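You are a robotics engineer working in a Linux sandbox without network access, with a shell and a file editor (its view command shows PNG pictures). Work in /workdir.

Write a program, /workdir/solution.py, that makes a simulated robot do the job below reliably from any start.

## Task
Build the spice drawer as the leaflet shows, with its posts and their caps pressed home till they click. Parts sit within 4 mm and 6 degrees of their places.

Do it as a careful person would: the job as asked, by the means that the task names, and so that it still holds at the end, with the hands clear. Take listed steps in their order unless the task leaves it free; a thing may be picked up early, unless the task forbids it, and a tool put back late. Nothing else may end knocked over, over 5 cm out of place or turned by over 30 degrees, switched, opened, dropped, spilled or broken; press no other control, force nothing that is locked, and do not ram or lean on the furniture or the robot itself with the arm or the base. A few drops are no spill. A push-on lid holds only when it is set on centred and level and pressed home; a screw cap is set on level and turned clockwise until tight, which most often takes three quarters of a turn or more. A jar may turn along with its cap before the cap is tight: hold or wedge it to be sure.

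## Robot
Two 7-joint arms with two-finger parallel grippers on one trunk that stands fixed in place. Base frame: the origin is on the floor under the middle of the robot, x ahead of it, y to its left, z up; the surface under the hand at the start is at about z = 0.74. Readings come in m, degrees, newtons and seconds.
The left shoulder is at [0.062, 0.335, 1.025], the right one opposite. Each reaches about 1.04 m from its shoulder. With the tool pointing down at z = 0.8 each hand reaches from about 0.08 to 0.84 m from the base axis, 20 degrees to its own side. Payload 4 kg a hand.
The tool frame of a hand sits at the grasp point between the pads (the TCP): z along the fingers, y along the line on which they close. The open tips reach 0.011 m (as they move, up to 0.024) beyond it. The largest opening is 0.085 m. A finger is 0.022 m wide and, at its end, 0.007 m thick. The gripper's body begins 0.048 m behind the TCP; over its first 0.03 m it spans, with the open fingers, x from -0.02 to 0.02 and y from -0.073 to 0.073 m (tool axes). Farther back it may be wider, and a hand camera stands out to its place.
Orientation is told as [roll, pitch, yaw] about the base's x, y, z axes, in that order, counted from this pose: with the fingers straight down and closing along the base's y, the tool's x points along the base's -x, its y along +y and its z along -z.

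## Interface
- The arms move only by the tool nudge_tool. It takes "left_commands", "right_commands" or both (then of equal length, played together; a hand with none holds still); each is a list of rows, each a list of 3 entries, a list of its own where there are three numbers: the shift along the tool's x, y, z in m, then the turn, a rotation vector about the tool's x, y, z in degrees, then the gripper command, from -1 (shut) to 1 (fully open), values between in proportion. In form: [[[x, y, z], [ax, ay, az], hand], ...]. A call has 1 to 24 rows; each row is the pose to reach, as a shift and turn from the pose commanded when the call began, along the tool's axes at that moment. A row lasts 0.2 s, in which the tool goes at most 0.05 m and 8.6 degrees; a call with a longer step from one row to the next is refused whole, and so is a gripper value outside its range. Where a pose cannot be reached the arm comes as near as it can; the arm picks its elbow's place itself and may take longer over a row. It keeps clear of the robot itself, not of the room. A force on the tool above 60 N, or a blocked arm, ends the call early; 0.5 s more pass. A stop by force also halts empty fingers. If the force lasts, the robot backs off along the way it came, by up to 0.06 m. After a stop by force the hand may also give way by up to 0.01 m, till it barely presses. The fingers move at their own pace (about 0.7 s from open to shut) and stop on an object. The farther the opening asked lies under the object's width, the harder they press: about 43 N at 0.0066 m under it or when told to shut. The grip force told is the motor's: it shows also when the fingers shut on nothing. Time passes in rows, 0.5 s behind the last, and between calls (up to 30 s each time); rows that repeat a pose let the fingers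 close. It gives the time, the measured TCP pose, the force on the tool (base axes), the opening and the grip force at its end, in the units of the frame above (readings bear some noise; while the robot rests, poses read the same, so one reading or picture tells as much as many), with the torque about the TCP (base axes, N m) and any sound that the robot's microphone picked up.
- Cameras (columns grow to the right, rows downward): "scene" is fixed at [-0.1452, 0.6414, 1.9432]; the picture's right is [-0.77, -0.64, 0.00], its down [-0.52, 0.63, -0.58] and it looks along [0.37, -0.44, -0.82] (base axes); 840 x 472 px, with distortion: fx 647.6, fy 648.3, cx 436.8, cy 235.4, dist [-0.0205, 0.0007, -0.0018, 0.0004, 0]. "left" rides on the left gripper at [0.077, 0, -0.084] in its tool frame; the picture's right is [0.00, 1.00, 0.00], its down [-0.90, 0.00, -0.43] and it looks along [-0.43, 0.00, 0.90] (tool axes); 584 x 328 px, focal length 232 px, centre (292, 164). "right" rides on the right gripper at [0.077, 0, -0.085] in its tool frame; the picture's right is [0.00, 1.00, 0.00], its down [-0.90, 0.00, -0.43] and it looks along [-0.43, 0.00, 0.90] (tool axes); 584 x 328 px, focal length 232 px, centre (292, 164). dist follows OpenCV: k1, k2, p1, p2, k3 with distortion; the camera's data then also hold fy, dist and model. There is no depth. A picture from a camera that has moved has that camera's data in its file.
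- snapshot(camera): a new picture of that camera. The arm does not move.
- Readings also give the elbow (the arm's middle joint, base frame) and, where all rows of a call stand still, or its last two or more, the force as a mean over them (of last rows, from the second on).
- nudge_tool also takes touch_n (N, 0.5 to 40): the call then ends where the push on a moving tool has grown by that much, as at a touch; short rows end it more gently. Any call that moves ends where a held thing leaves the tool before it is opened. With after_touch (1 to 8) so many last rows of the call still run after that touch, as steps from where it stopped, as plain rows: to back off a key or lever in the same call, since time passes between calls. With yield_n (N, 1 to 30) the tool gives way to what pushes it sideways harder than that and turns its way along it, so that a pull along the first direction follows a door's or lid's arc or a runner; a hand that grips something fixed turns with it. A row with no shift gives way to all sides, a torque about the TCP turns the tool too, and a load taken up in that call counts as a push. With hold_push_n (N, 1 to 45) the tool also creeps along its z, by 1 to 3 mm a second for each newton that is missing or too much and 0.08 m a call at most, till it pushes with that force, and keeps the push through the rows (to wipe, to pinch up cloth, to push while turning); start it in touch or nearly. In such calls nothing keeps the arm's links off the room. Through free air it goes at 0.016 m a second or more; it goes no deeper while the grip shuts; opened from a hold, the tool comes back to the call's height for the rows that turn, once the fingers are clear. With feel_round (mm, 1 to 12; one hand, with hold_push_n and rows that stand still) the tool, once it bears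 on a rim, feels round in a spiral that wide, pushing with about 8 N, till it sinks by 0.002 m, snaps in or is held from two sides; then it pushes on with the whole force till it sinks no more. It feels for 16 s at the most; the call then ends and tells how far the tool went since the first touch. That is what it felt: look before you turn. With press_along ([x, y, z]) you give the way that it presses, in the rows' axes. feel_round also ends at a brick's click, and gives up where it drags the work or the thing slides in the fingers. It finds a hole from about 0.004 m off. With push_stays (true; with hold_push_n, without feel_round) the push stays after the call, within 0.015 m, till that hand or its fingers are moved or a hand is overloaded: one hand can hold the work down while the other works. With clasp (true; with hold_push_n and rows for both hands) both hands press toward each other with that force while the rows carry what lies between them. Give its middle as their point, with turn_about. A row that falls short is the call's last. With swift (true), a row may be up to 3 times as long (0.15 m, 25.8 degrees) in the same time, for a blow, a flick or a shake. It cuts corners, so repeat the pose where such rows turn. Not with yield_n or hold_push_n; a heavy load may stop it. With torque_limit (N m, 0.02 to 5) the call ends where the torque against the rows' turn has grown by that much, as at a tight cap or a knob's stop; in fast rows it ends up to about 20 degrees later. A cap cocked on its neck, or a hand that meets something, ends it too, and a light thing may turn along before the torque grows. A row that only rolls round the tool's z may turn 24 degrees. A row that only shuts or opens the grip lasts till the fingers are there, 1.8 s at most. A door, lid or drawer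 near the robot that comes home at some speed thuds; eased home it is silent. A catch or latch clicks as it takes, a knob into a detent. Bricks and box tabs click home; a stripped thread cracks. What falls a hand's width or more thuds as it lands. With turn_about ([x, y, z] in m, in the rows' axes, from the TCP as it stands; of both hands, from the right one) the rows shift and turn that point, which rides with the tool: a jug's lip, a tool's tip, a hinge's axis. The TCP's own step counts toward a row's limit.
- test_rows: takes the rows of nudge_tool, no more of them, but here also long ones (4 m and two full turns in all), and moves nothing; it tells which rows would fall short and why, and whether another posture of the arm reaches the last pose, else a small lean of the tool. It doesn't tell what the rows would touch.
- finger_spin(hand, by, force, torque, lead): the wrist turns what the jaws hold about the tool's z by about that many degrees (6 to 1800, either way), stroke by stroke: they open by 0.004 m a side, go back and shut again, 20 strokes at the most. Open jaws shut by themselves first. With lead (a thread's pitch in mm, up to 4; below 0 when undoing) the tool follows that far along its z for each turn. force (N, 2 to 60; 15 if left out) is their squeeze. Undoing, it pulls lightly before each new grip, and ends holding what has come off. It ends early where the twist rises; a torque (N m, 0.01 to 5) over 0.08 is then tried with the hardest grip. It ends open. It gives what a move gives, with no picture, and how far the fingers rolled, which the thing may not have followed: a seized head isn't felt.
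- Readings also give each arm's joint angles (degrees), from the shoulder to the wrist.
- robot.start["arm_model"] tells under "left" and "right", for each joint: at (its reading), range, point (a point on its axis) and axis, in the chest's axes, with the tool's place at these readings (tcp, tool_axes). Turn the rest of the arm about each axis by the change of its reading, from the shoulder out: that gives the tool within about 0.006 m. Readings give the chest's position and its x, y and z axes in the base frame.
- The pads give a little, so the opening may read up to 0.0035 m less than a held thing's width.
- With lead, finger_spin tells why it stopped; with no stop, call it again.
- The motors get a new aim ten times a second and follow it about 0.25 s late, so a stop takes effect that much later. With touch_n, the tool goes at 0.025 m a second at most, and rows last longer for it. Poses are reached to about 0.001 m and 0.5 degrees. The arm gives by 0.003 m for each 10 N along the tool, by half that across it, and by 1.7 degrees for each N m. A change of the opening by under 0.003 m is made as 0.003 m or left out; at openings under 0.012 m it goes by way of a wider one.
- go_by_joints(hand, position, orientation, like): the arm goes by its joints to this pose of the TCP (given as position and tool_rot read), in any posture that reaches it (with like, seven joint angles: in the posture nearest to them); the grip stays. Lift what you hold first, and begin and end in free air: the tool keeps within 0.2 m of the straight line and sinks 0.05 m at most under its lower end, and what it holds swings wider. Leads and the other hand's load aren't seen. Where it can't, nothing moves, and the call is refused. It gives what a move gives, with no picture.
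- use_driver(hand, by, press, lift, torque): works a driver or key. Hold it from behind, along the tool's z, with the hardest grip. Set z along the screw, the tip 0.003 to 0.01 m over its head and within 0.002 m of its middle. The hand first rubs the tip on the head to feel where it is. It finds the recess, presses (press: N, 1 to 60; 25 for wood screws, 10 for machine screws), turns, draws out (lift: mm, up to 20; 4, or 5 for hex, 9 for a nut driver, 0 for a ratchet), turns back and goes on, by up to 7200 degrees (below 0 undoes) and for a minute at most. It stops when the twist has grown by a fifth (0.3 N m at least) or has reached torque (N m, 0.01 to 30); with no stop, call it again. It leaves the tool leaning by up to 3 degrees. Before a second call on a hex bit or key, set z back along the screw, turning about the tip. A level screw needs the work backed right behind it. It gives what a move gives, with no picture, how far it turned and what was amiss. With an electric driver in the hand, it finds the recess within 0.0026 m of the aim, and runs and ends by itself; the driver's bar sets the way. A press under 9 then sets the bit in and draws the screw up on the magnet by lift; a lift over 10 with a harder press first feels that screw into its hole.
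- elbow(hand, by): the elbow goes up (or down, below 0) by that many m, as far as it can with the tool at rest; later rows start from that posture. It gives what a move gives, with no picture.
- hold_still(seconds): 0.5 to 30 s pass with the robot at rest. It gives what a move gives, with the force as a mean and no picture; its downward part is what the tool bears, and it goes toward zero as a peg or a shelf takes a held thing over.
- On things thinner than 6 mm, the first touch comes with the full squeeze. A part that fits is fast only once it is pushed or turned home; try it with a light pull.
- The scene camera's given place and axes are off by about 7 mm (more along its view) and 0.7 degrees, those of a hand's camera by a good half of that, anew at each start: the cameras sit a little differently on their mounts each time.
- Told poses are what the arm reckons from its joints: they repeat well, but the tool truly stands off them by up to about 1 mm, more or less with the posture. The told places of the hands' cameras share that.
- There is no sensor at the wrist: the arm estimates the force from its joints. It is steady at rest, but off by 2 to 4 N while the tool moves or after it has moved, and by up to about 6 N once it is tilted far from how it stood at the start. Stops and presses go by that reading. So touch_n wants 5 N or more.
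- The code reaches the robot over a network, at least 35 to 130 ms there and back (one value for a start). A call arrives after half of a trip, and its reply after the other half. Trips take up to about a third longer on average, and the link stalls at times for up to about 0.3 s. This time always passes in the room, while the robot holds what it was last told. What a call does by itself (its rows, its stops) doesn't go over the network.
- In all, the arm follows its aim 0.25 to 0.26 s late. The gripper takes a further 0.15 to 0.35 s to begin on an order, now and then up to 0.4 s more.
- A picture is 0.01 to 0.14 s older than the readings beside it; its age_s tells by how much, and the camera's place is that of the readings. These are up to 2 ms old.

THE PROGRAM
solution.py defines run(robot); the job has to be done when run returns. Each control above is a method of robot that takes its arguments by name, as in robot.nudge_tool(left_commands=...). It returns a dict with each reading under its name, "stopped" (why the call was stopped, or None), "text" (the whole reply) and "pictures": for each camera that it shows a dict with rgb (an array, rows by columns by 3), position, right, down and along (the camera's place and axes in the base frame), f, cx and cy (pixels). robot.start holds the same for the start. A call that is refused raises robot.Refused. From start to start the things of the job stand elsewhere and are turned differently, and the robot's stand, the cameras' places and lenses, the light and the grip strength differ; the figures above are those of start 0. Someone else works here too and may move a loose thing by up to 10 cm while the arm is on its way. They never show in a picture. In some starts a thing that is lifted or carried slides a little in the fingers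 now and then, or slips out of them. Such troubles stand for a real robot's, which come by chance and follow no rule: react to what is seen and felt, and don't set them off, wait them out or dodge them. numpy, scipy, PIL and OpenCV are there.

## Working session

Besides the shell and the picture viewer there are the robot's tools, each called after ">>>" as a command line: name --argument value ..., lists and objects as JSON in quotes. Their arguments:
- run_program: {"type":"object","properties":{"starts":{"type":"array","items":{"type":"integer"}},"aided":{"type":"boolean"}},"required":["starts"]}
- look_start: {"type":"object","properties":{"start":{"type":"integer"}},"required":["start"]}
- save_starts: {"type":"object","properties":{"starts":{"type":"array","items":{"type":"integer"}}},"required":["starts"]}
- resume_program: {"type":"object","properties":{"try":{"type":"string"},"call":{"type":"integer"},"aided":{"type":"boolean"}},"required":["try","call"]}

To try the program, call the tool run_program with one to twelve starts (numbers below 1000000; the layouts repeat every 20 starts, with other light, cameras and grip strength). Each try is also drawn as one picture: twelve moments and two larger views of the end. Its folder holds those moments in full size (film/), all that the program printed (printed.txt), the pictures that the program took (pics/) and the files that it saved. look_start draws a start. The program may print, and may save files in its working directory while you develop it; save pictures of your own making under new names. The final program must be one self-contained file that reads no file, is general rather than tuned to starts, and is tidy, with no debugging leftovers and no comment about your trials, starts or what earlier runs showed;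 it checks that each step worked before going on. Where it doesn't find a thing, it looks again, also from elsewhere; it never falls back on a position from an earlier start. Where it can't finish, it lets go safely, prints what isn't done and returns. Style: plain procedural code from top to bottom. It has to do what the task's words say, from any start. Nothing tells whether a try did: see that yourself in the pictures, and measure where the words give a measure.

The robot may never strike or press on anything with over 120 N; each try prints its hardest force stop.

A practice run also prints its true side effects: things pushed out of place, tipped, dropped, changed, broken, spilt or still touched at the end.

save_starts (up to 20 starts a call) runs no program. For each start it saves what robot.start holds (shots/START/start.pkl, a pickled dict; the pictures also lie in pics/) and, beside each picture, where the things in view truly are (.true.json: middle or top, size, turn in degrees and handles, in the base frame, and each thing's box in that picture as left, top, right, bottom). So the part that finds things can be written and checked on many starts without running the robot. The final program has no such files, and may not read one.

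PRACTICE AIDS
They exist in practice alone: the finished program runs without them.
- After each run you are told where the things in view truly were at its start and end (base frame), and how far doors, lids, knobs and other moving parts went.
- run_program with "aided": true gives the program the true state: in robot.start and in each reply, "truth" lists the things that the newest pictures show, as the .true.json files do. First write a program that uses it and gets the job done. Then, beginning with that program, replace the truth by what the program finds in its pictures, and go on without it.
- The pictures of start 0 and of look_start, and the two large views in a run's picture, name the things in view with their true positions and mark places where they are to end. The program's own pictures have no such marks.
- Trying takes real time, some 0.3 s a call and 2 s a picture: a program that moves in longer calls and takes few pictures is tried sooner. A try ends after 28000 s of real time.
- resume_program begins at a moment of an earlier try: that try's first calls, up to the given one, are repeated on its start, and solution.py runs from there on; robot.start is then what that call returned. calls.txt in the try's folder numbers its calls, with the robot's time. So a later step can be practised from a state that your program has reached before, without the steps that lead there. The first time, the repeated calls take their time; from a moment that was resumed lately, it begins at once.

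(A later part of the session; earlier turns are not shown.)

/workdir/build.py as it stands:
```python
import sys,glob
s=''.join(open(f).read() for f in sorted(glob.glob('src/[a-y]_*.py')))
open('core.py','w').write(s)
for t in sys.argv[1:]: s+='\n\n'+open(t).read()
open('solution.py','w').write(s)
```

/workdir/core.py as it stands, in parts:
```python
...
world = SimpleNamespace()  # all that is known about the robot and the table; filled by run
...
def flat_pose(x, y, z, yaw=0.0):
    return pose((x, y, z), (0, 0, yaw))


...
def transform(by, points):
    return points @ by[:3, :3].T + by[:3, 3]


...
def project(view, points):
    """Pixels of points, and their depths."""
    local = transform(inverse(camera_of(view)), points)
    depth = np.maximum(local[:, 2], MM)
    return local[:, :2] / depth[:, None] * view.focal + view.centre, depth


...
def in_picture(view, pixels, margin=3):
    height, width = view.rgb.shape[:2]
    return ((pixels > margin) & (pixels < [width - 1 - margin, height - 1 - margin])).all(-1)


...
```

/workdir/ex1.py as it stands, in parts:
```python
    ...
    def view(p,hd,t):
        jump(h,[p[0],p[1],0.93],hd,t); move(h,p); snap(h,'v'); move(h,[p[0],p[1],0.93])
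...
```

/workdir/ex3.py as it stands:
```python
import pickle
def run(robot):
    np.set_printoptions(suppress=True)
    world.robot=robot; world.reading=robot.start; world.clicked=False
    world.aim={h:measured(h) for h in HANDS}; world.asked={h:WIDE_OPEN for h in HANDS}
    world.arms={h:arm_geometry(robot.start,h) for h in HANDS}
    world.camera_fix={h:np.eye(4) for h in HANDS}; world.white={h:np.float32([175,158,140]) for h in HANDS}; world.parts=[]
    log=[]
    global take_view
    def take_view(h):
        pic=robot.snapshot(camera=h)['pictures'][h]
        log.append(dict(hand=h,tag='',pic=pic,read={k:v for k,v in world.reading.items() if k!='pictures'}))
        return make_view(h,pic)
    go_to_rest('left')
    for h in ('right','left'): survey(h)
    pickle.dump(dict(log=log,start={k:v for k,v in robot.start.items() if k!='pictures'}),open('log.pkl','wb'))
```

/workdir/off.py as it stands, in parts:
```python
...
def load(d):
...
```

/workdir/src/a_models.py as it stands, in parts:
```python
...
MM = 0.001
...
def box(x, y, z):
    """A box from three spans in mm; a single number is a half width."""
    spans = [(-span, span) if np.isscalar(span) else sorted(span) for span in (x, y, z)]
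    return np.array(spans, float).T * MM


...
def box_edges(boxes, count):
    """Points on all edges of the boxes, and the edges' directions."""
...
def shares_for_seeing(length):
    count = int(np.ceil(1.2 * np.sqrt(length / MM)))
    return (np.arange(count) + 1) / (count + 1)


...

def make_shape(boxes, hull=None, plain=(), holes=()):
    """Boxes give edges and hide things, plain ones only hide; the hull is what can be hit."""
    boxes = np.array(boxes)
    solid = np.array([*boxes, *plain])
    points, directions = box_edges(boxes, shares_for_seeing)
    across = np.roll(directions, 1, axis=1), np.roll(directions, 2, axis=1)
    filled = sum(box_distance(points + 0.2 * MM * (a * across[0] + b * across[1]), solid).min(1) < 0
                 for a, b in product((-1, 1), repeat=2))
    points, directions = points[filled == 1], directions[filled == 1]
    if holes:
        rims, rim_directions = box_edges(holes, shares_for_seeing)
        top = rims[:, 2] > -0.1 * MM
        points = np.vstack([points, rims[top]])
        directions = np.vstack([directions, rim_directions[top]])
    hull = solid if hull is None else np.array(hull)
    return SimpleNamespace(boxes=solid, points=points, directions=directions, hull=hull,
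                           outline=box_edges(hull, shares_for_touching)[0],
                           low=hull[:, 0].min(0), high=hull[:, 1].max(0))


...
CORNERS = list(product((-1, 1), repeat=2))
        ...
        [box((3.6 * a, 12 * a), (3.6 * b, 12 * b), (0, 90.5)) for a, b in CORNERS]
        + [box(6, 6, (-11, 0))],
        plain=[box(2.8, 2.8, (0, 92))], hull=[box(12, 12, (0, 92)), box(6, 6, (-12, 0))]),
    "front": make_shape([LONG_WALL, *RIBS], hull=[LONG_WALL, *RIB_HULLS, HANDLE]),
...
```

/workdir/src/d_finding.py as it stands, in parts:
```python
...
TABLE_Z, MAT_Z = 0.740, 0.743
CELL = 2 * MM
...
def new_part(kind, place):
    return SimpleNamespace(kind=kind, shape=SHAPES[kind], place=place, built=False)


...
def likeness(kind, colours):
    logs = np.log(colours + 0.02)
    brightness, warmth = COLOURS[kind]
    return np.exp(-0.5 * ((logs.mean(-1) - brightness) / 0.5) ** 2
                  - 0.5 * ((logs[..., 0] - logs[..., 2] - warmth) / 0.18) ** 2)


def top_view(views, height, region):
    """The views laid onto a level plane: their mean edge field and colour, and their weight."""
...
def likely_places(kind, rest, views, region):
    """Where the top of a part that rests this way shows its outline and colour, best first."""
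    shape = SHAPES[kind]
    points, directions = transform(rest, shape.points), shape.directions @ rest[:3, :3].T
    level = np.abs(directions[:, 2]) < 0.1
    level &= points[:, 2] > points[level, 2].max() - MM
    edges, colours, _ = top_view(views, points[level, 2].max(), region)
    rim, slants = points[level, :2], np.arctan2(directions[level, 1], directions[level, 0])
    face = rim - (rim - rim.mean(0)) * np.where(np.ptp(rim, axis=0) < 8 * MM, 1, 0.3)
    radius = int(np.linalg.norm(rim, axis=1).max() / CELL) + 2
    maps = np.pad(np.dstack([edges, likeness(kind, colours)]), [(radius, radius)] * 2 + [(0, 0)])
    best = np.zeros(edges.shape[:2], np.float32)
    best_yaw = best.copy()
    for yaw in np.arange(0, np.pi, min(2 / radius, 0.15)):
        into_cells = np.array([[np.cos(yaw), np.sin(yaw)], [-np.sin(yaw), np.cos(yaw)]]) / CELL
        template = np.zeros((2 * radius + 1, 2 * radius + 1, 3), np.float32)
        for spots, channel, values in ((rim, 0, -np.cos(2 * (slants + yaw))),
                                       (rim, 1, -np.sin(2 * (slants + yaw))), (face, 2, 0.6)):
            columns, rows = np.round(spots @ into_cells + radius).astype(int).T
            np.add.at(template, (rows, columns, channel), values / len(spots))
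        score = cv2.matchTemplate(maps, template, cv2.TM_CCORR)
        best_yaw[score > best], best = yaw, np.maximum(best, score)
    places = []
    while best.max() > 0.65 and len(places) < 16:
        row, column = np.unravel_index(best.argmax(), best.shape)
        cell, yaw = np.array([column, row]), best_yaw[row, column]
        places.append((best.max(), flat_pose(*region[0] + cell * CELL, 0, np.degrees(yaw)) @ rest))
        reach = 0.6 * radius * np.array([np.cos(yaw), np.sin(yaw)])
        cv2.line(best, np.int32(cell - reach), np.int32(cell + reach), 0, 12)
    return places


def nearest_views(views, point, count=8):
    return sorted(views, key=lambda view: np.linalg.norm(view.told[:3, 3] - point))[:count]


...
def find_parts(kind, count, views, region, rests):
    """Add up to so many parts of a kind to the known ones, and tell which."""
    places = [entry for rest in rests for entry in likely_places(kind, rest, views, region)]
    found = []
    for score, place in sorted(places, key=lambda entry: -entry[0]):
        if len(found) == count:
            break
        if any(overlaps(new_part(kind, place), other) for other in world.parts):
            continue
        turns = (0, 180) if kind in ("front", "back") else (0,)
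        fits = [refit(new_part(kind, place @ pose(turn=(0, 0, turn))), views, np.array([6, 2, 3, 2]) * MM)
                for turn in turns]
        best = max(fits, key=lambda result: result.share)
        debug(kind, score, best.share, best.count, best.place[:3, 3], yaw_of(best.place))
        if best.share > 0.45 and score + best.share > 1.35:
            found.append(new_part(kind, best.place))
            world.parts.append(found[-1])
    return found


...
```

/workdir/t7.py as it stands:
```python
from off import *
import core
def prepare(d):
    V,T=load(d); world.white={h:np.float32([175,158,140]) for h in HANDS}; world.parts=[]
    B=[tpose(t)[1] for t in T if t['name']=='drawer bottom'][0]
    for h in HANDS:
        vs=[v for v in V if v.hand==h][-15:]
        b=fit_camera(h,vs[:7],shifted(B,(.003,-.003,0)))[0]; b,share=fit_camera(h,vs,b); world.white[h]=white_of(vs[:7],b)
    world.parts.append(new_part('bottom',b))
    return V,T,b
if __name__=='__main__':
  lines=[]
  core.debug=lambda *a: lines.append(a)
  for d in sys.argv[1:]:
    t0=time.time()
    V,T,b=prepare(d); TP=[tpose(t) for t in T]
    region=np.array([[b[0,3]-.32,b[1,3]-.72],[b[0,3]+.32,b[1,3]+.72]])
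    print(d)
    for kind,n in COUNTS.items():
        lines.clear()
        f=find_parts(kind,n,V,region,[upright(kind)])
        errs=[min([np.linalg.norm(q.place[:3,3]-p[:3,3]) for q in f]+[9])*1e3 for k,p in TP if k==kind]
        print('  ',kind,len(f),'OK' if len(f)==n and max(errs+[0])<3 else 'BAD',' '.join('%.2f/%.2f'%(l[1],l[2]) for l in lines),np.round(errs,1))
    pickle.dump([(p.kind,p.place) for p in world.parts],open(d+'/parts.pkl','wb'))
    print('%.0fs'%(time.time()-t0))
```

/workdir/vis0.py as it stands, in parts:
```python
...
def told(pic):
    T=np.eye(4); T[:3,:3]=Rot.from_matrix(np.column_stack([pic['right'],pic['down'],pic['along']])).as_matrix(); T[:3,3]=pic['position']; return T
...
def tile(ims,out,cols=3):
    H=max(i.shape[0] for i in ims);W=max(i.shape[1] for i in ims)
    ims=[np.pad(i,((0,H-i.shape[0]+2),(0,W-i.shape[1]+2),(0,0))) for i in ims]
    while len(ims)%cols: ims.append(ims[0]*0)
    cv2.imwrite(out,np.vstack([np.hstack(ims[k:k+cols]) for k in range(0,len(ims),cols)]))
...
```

View /workdir/v/a.png

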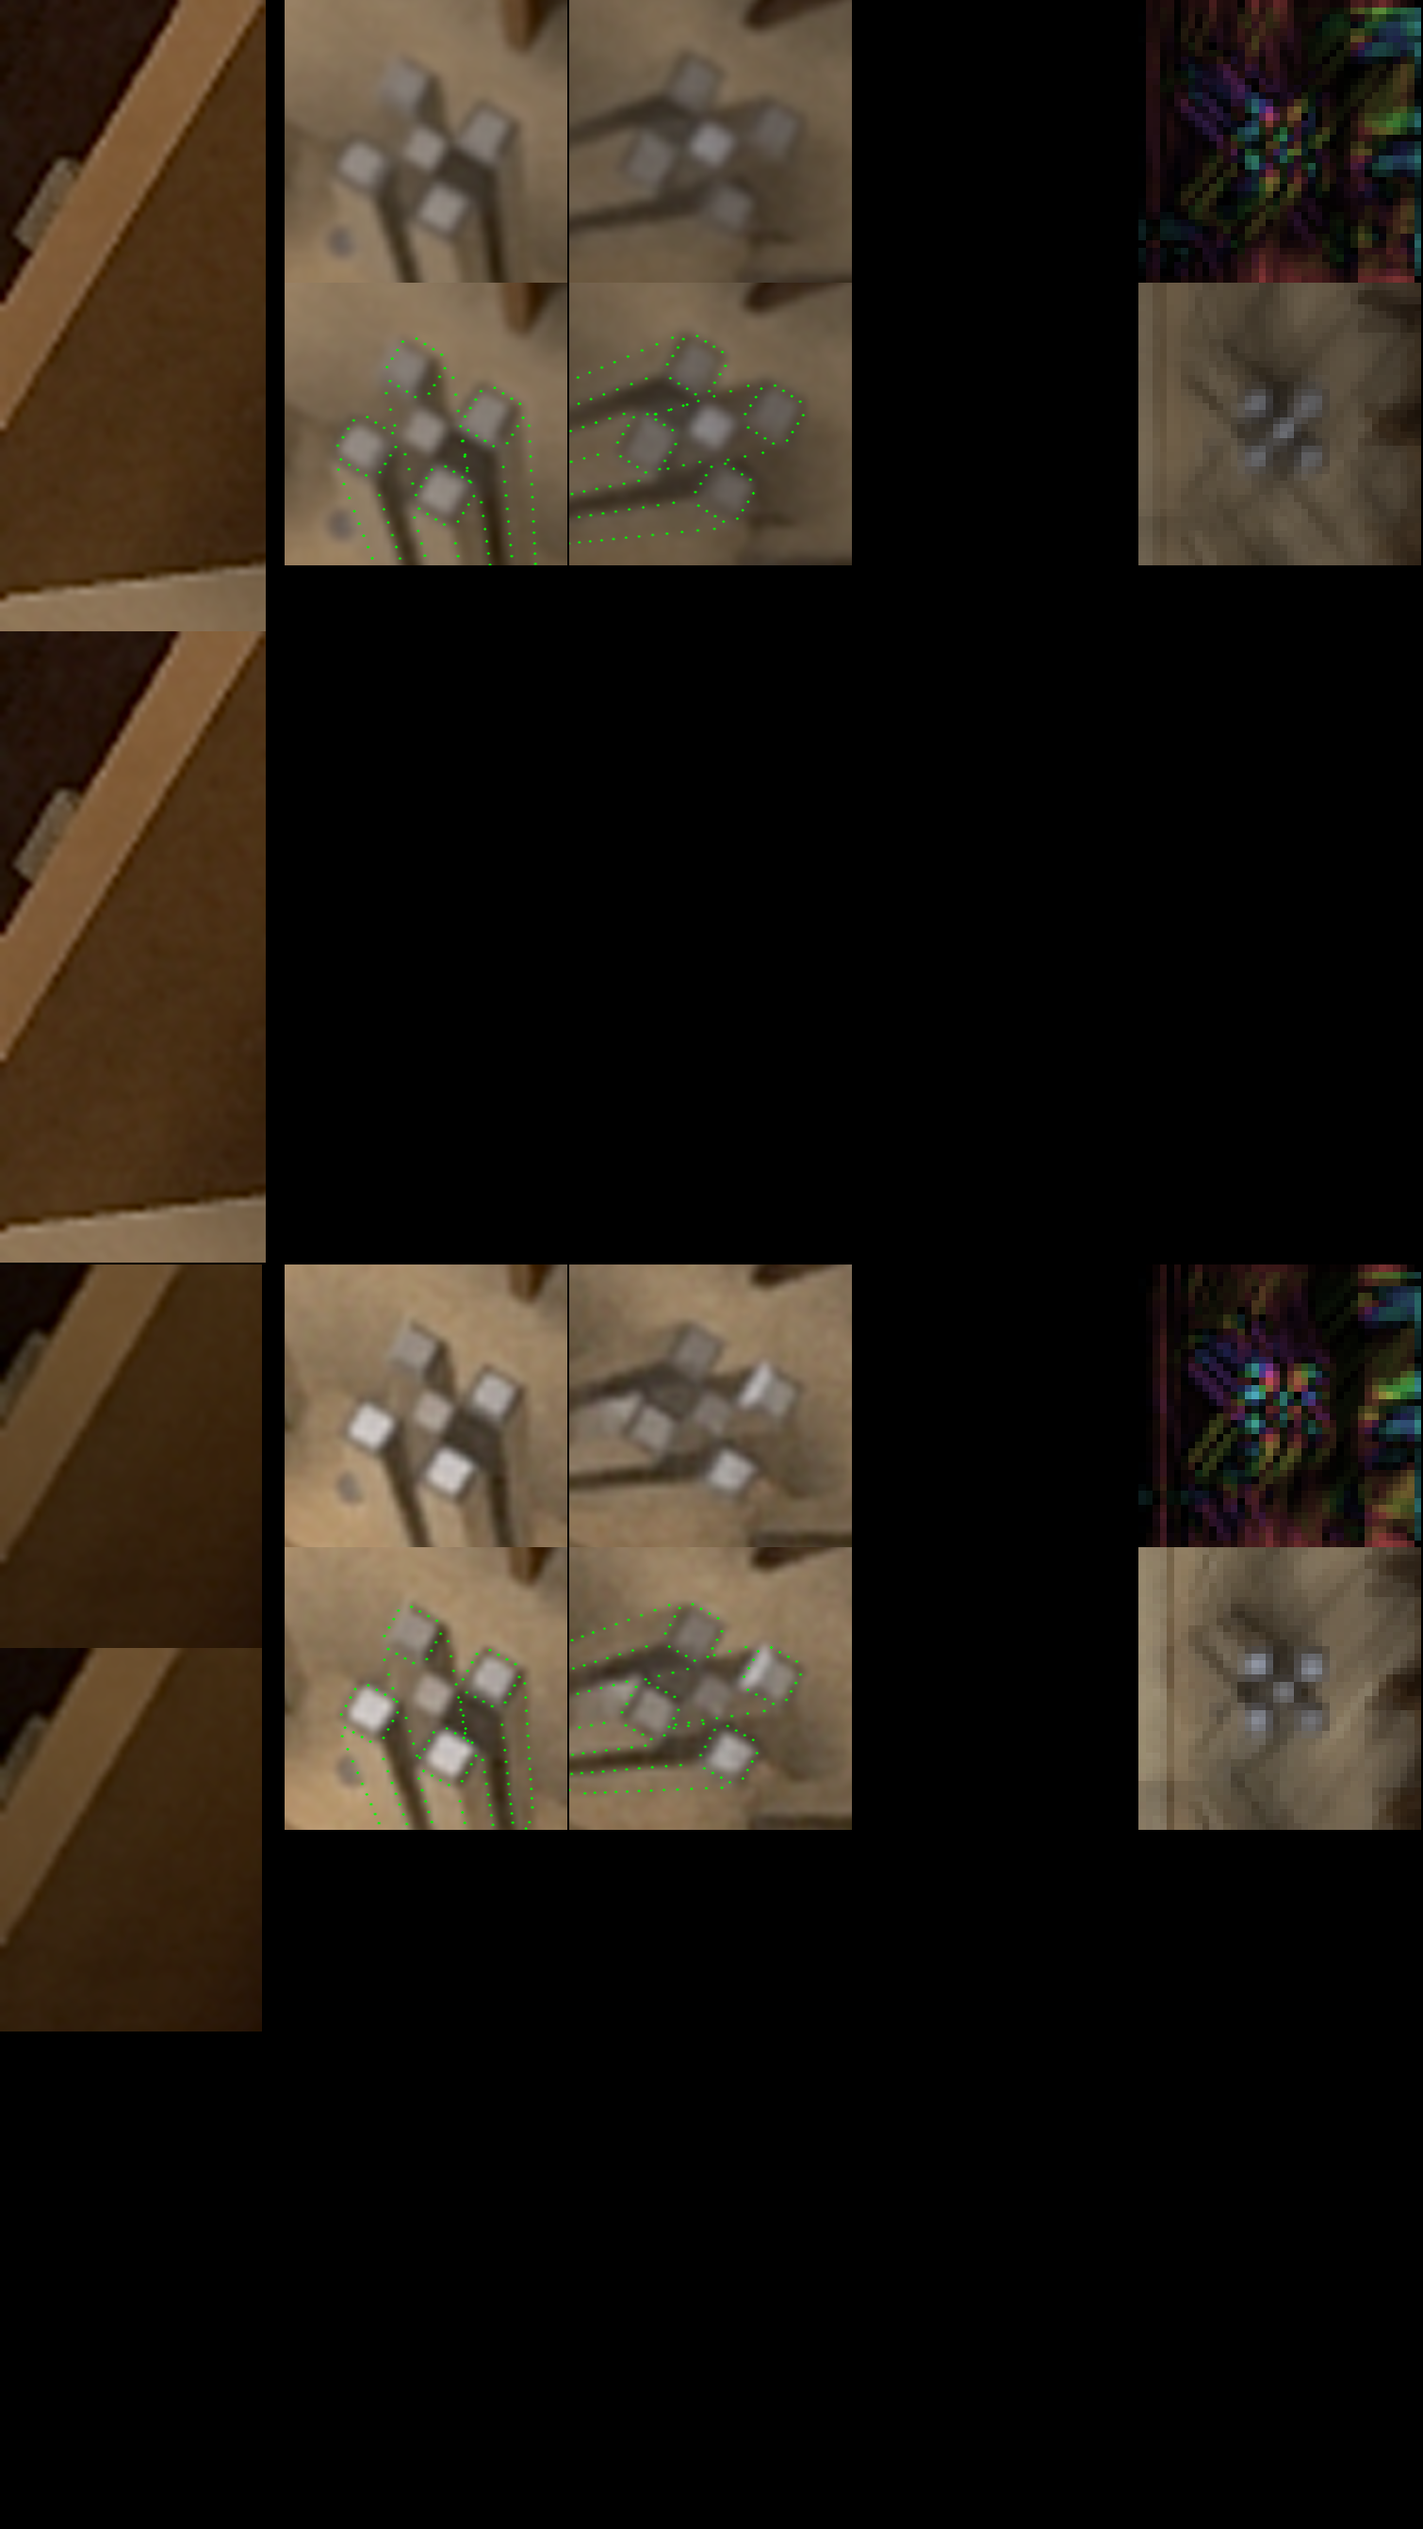

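```bash
cd /workdir && python3 - <<'EOF'
p='/workdir/src/d_finding.py'; s=open(p).read()
s=s.replace('''    face = rim - (rim - rim.mean(0)) * np.where(np.ptp(rim, axis=0) < 8 * MM, 1, 0.3)
    radius = int(np.linalg.norm(rim, axis=1).max() / CELL) + 2
''','''    middle, half = rim.mean(0), np.ptp(rim, axis=0) / 2
    face = middle + (rim - middle) * np.where(half < 4 * MM, 0, 0.7)
    outermost = np.abs(rim - middle) > half - MM
    around = (rim + 6 * MM * np.sign(rim - middle) * outermost)[outermost.any(1)]
    radius = int(np.linalg.norm(around, axis=1).max() / CELL) + 2
''')
s=s.replace('''(rim, 1, -np.sin(2 * (slants + yaw))), (face, 2, 0.6)):''','''(rim, 1, -np.sin(2 * (slants + yaw))),
                                       (face, 2, 0.7), (around, 2, -0.5)):''')
s=s.replace("while best.max() > 0.65 and","while best.max() > 0.4 and")
s=s.replace("if best.share > 0.45 and score + best.share > 1.35:","if best.share > 0.45:")
s=s.replace('''    return sorted(views, key=lambda view: np.linalg.norm(view.told[:3, 3] - point))[:count]''','''    views = [view for view in views if in_picture(view, project(view, point[None])[0], -40)[0]]
    return sorted(views, key=lambda view: np.linalg.norm(view.told[:3, 3] - point))[:count]''')
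open(p,'w').write(s)
p='/workdir/src/a_models.py'; s=open(p).read()
s=s.replace('''        + [box(6, 6, (-11, 0))],
        plain=[box(2.8, 2.8, (0, 92))], hull=''','''        + [box((4.9 * a, 10.7 * a), (4.9 * b, 10.7 * b), (90.5, 92)) for a, b in CORNERS]
        + [box(6, 6, (-11, 0)), box(2.8, 2.8, (0, 92))],
        hull=''')
s=s.replace("def make_shape(boxes, hull=None, plain=(), holes=()):","def make_shape(boxes, hull=None, holes=()):")
s=s.replace('''    """Boxes give edges and hide things, plain ones only hide; the hull is what can be hit."""
    boxes = np.array(boxes)
    solid = np.array([*boxes, *plain])
    points, directions = box_edges(boxes, shares_for_seeing)''','''    """The boxes give edges and hide things; the hull is what can be hit."""
    solid = np.array(boxes)
    points, directions = box_edges(solid, shares_for_seeing)''')
s=s.replace('''    points, directions = points[filled == 1], directions[filled == 1]
''','''    points, directions = points[filled == 1], directions[filled == 1]
''')
s=s.replace('''    count = int(np.ceil(1.2 * np.sqrt(length / MM)))
''','''    count = int(np.ceil(1.2 * np.sqrt(length / MM))) * (length > 2 * MM)
''')
open(p,'w').write(s)
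EOF
python3 build.py ex3.py; export OMP_NUM_THREADS=1 OPENBLAS_NUM_THREADS=1; (python3 t7.py runs/010_start4{1,2,3,4} > v/o1.txt &  python3 t7.py runs/010_start4{5,7,9} runs/009_start38 > v/o2.txt; wait); cat v/o1.txt v/o2.txt | sort -s -k1,2 | cut -c1-150
```

```text
   back 1 OK 1.18/0.71 [0.7]
   back 1 OK 1.27/0.66 [0.8]
   back 1 OK 1.29/0.68 [1.]
   back 1 OK 1.27/0.69 [0.5]
   back 1 OK 1.29/0.66 [0.7]
   back 1 OK 1.25/0.69 [1.]
   back 1 OK 1.27/0.69 [1.5]
   back 1 OK 1.31/0.72 [0.7]
   cap 4 OK 1.40/0.89 1.36/0.91 1.28/0.95 1.26/0.84 []
   cap 4 OK 1.35/0.87 1.26/0.90 1.21/0.95 1.19/0.85 []
   cap 4 OK 1.31/0.81 1.31/0.90 1.29/0.80 1.21/0.77 []
   cap 4 OK 1.36/0.79 1.32/0.96 1.30/0.83 1.27/0.89 []
   cap 4 OK 1.31/0.87 1.29/0.86 1.25/0.85 1.17/0.96 []
   cap 4 OK 1.26/0.84 1.17/0.84 1.14/0.93 1.01/0.83 []
   cap 4 OK 1.31/0.92 1.30/0.87 1.28/0.89 1.23/0.87 []
   cap 4 OK 1.43/0.92 1.37/0.86 1.33/0.90 1.24/0.92 []
   front 1 OK 1.32/0.74 [1.1]
   front 1 OK 1.52/0.63 [0.8]
   front 1 OK 1.48/0.63 [0.8]
   front 1 OK 1.49/0.56 [2.]
   front 1 OK 1.50/0.56 [0.5]
   front 1 OK 1.48/0.77 [0.4]
   front 1 OK 1.43/0.60 [2.8]
   front 1 OK 1.51/0.66 [0.8]
   long divider 1 OK 1.01/0.13 0.93/0.81 [0.5]
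   long divider 1 OK 1.11/0.80 [2.1]
   long divider 1 OK 1.17/0.86 [0.3]
   long divider 1 OK 1.09/0.86 [0.6]
   long divider 1 OK 1.34/0.71 [0.6]
   long divider 1 OK 1.15/0.82 [1.6]
   long divider 1 OK 1.15/0.81 [1.]
   long divider 1 OK 1.15/0.85 [1.4]
   long rail 2 OK 1.38/0.74 1.25/0.76 [1.1 1.1]
   long rail 2 OK 1.27/0.77 1.22/0.82 [1.5 1.3]
   long rail 2 OK 1.25/0.81 1.25/0.86 [0.7 0.1]
   long rail 2 OK 1.30/0.83 1.24/0.82 [0.9 0.5]
   long rail 2 OK 1.37/0.77 1.34/0.80 [0.7 0.2]
   long rail 2 OK 1.19/0.73 1.14/0.76 [1.7 2. ]
   long rail 2 OK 1.31/0.81 1.30/0.72 [1.8 1.5]
   long rail 2 OK 1.22/0.82 1.20/0.82 [1.2 0.7]
   post 4 OK 0.86/0.65 0.86/0.66 0.85/0.64 0.84/0.65 [0.3 0.4 1. ]
   post 4 OK 0.87/0.56 0.87/0.71 0.83/0.69 0.78/0.65 [1.9 1.  0.6]
   post 4 OK 0.69/0.56 0.68/0.64 0.65/0.62 0.63/0.59 [1.1 1.8 2.6]
   post 4 OK 0.96/0.57 0.92/0.65 0.83/0.65 0.83/0.65 [0.4 0.3 0.4]
   post 4 OK 0.86/0.59 0.82/0.59 0.81/0.61 0.77/0.65 [1.6 1.3 1.4]
   post 4 OK 0.82/0.63 0.79/0.62 0.75/0.64 0.74/0.63 [1.4 1.1 0.9]
   post 4 OK 0.84/0.66 0.80/0.69 0.79/0.69 0.78/0.69 [0.9 1.2 1.6]
   post 4 OK 0.96/0.67 0.94/0.67 0.84/0.68 0.80/0.70 [1.4 1.4 1.3]
   short divider 3 OK 1.00/0.72 0.89/0.18 0.87/0.73 0.84/0.72 [1.3 1.3 1.3]
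   short divider 3 OK 0.97/0.74 0.91/0.24 0.89/0.70 0.89/0.19 0.78/0.31 0.77/0.72 [0.5 0.9 0.6]
   short divider 3 BAD 1.02/0.66 0.91/0.17 0.90/0.11 0.90/0.19 0.84/0.16 0.84/0.67 0.80/0.71 [3.  2.6 3.2]
   short divider 3 OK 1.00/0.69 0.85/0.69 0.80/0.24 0.79/0.69 [0.4 0.4 0.3]
   short divider 3 OK 0.88/0.68 0.81/0.74 0.81/0.68 [1.8 1.8 1.7]
   short divider 3 OK 0.98/0.20 0.96/0.19 0.95/0.73 0.90/0.21 0.82/0.23 0.78/0.11 0.78/0.17 0.77/0.67 0.76/0.81 [0.8 0.7 0.7]
   short divider 3 OK 1.04/0.76 0.90/0.71 0.85/0.74 [2.3 2.1 2.2]
   short divider 3 OK 0.95/0.78 0.95/0.76 0.87/0.77 [1.5 1.7 1.2]
   short rail 2 OK 1.37/0.86 1.29/0.71 [1.  1.5]
   short rail 2 OK 1.31/0.79 1.26/0.84 [1.2 0.9]
   short rail 2 OK 1.21/0.60 1.19/0.63 [0.6 1.8]
   short rail 2 OK 1.33/0.69 1.30/0.74 [0.3 0.4]
   short rail 2 OK 1.31/0.69 1.22/0.59 [0.9 2. ]
   short rail 2 OK 1.11/0.71 1.03/0.60 [1.1 1.2]
   short rail 2 OK 1.37/0.75 1.34/0.80 [1.6 1.6]
   short rail 2 OK 1.30/0.75 1.04/0.78 [1.7 1.4]
   side 2 OK 1.37/0.67 1.25/0.81 [1.1 0.6]
   side 2 OK 1.38/0.81 1.30/0.84 [0.7 0.8]
   side 2 OK 1.36/0.68 1.27/0.77 [0.7 1.2]
   side 2 OK 1.30/0.78 1.14/0.89 [0.6 0.8]
   side 2 OK 1.28/0.79 1.24/0.81 [1.5 2.1]
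   side 2 OK 1.25/0.65 1.24/0.78 [1.5 1.4]
   side 2 OK 1.28/0.78 1.16/0.83 [1.9 2.2]
   side 2 OK 1.36/0.78 1.28/0.88 [1.5 1.5]
36s
37s
38s
38s
39s
39s
39s
40s
runs/009_start38
runs/010_start41
runs/010_start42
runs/010_start43
runs/010_start44
runs/010_start45
runs/010_start47
runs/010_start49
```

```bash
cd /workdir && sed -i 's/(around, 2, -0.5)/(around, 2, -0.35)/' src/d_finding.py && cat >> src/d_finding.py <<'EOF'


def map_table(views, region):
    """Find the bare stretches of the table, and the leaflet that leans behind the bottom."""
    colours, weight = top_view(views, TABLE_Z, region)[1:]
    logs = np.log(cv2.GaussianBlur(colours, (0, 0), 1) + 0.02)
    rough = np.linalg.norm(cv2.morphologyEx(logs, cv2.MORPH_GRADIENT, np.ones((3, 3))), axis=2) > 0.2
    bare = (likeness("table", colours) > 0.5) & ~rough & (weight > 0.2)
    specks = cv2.connectedComponentsWithStats(np.uint8(~bare))
    bare |= specks[2][specks[1], cv2.CC_STAT_AREA] < 60
    world.room = cv2.distanceTransform(np.pad(np.uint8(bare), 1), cv2.DIST_L2, 5)[1:-1, 1:-1] * CELL
    world.region = region

    paper = np.uint8((likeness("bottom", colours) > 0.5) & (weight > 0.1))
    bottom = world.parts[0]
    outline = np.int32((transform(bottom.place, bottom.shape.outline)[:, :2] - region[0]) / CELL)
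    cv2.fillConvexPoly(paper, cv2.convexHull(outline), 0)
    paper[:, :int(outline[:, 0].mean())] = 0
    paper = cv2.morphologyEx(paper, cv2.MORPH_OPEN, np.ones((11, 11)))
    rows = np.flatnonzero(paper.any(1))
    if len(rows) < 50:
        return paper
    edge = np.column_stack([paper[rows].argmax(1), rows]) * CELL + region[0]
    quarter = len(edge) // 4
    steps = edge[quarter:] - edge[:-quarter]
    frame = flat_pose(0, 0, TABLE_Z, -np.degrees(np.median(np.arctan2(steps[:, 0], steps[:, 1]))))
    edge = edge @ frame[:2, :2]
    foot = np.median(edge[:, 0])
    along = edge[np.abs(edge[:, 0] - foot) < 12 * MM, 1]
    up, along = (each.ravel() for each in np.meshgrid(
        np.arange(0, 0.32, 0.012), np.arange(along.min() - 0.01, along.max() + 0.02, 0.012)))
    world.fixed.append(transform(frame, np.column_stack([foot + 0.45 * up, along, 0.008 + 0.9 * up])))
    return paper
EOF
python3 build.py ex3.py; cat > t9.py <<'EOF'
from t7 import *
ims=[]
for s in (41,42,43,44,45,47,49):
    d=f'runs/010_start{s}'
    V,T,b=prepare(d); world.parts=[new_part(*p) for p in pickle.load(open(d+'/parts.pkl','rb'))]; world.fixed=[]
    region=np.array([[b[0,3]-.32,b[1,3]-.72],[b[0,3]+.32,b[1,3]+.72]])
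    paper=map_table(V,region)
    c=np.clip(top_view(V,.74,region)[1][...,::-1]*170,0,255).astype(np.uint8)
    c[world.room>.02,1]=255; c[world.room==0,0]=200
    for p in world.fixed[0]:
        if p[2]<.80: cv2.circle(c,np.int32((p[:2]-region[0])/CELL),1,(0,0,255),-1)
    ims.append(c)
tile(ims,'v/a.png',4)
EOF
python3 t9.py
```

```text
Traceback (most recent call last):
  File "/workdir/t9.py", line 10, in <module>
    for p in world.fixed[0]:
             ~~~~~~~~~~~^^^
IndexError: list index out of range
```

View /workdir/v/a.png

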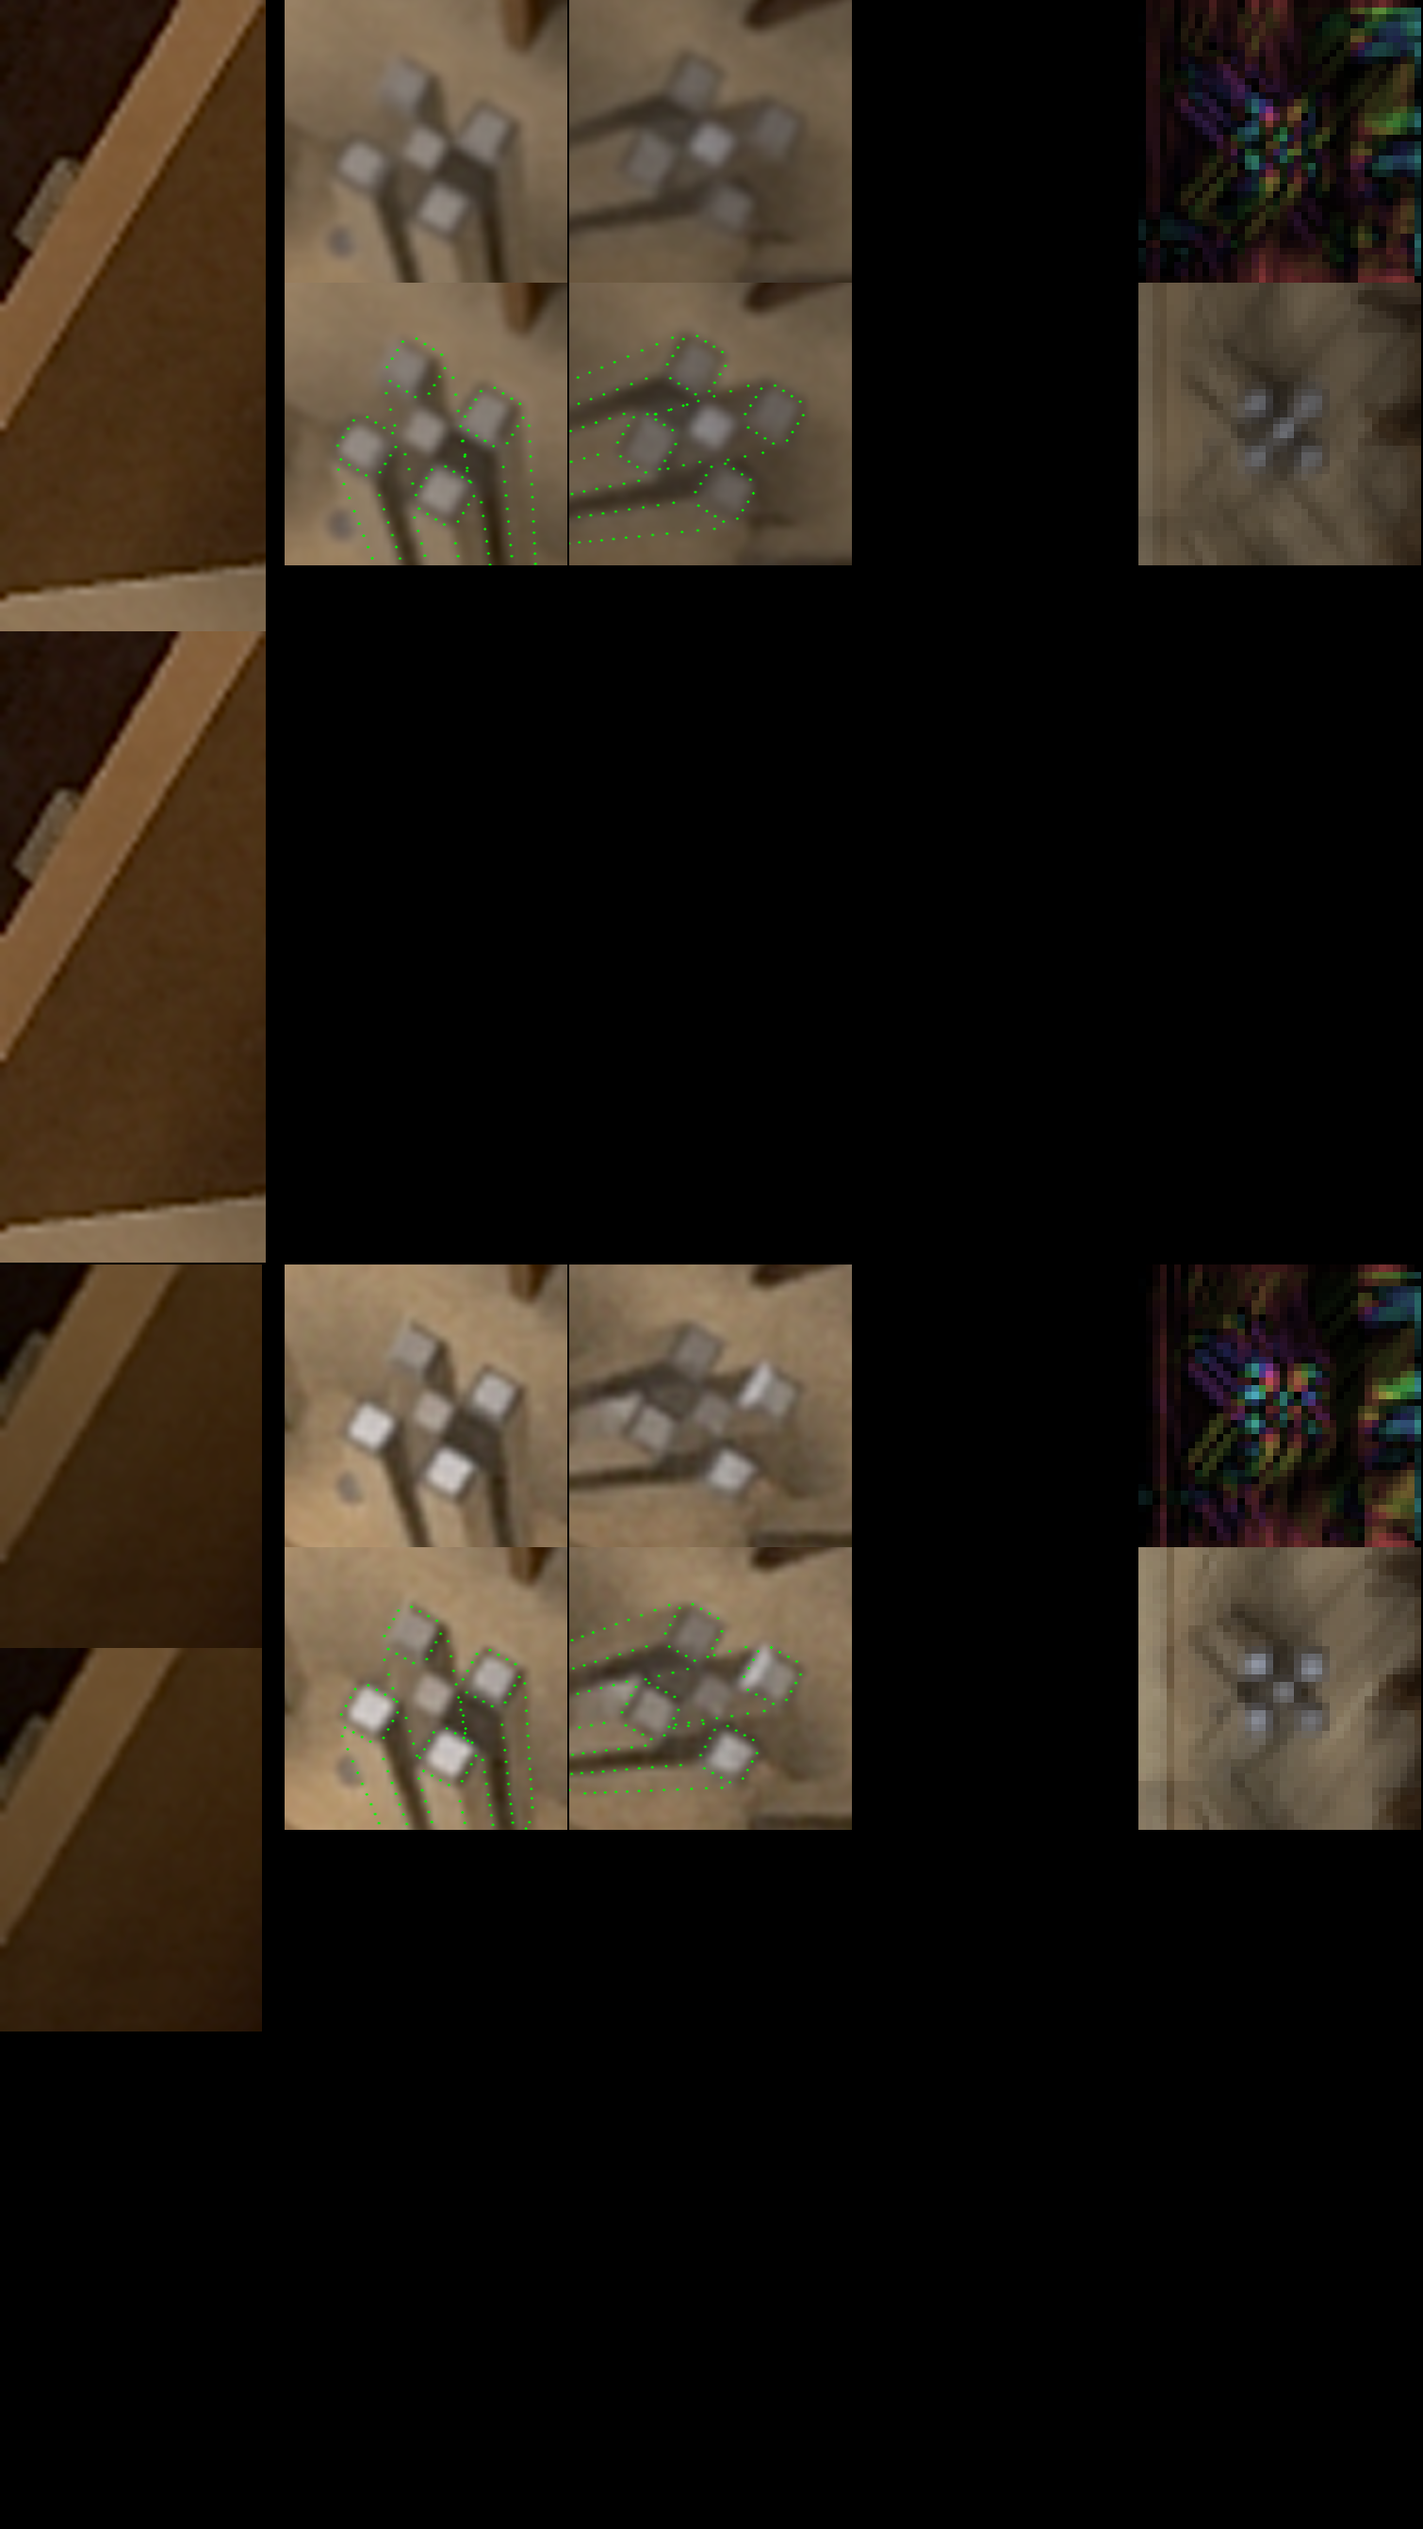

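```bash
cd /workdir && sed -i 's/for p in world.fixed\[0\]:/print(s,len(world.fixed)); c[paper>0,2]=255\n    for p in (world.fixed or [[]])[0]:/; s/\[b\[0,3\]+.32,b/[b[0,3]+.42,b/' t9.py && python3 t9.py && python3 -c "
import cv2;i=cv2.imread('/workdir/v/a.png');cv2.imwrite('/workdir/v/a.png',cv2.resize(i,None,fx=.8,fy=.8,interpolation=3))"
```

```text
41 1
42 1
43 1
44 1
45 1
47 0
49 1
```

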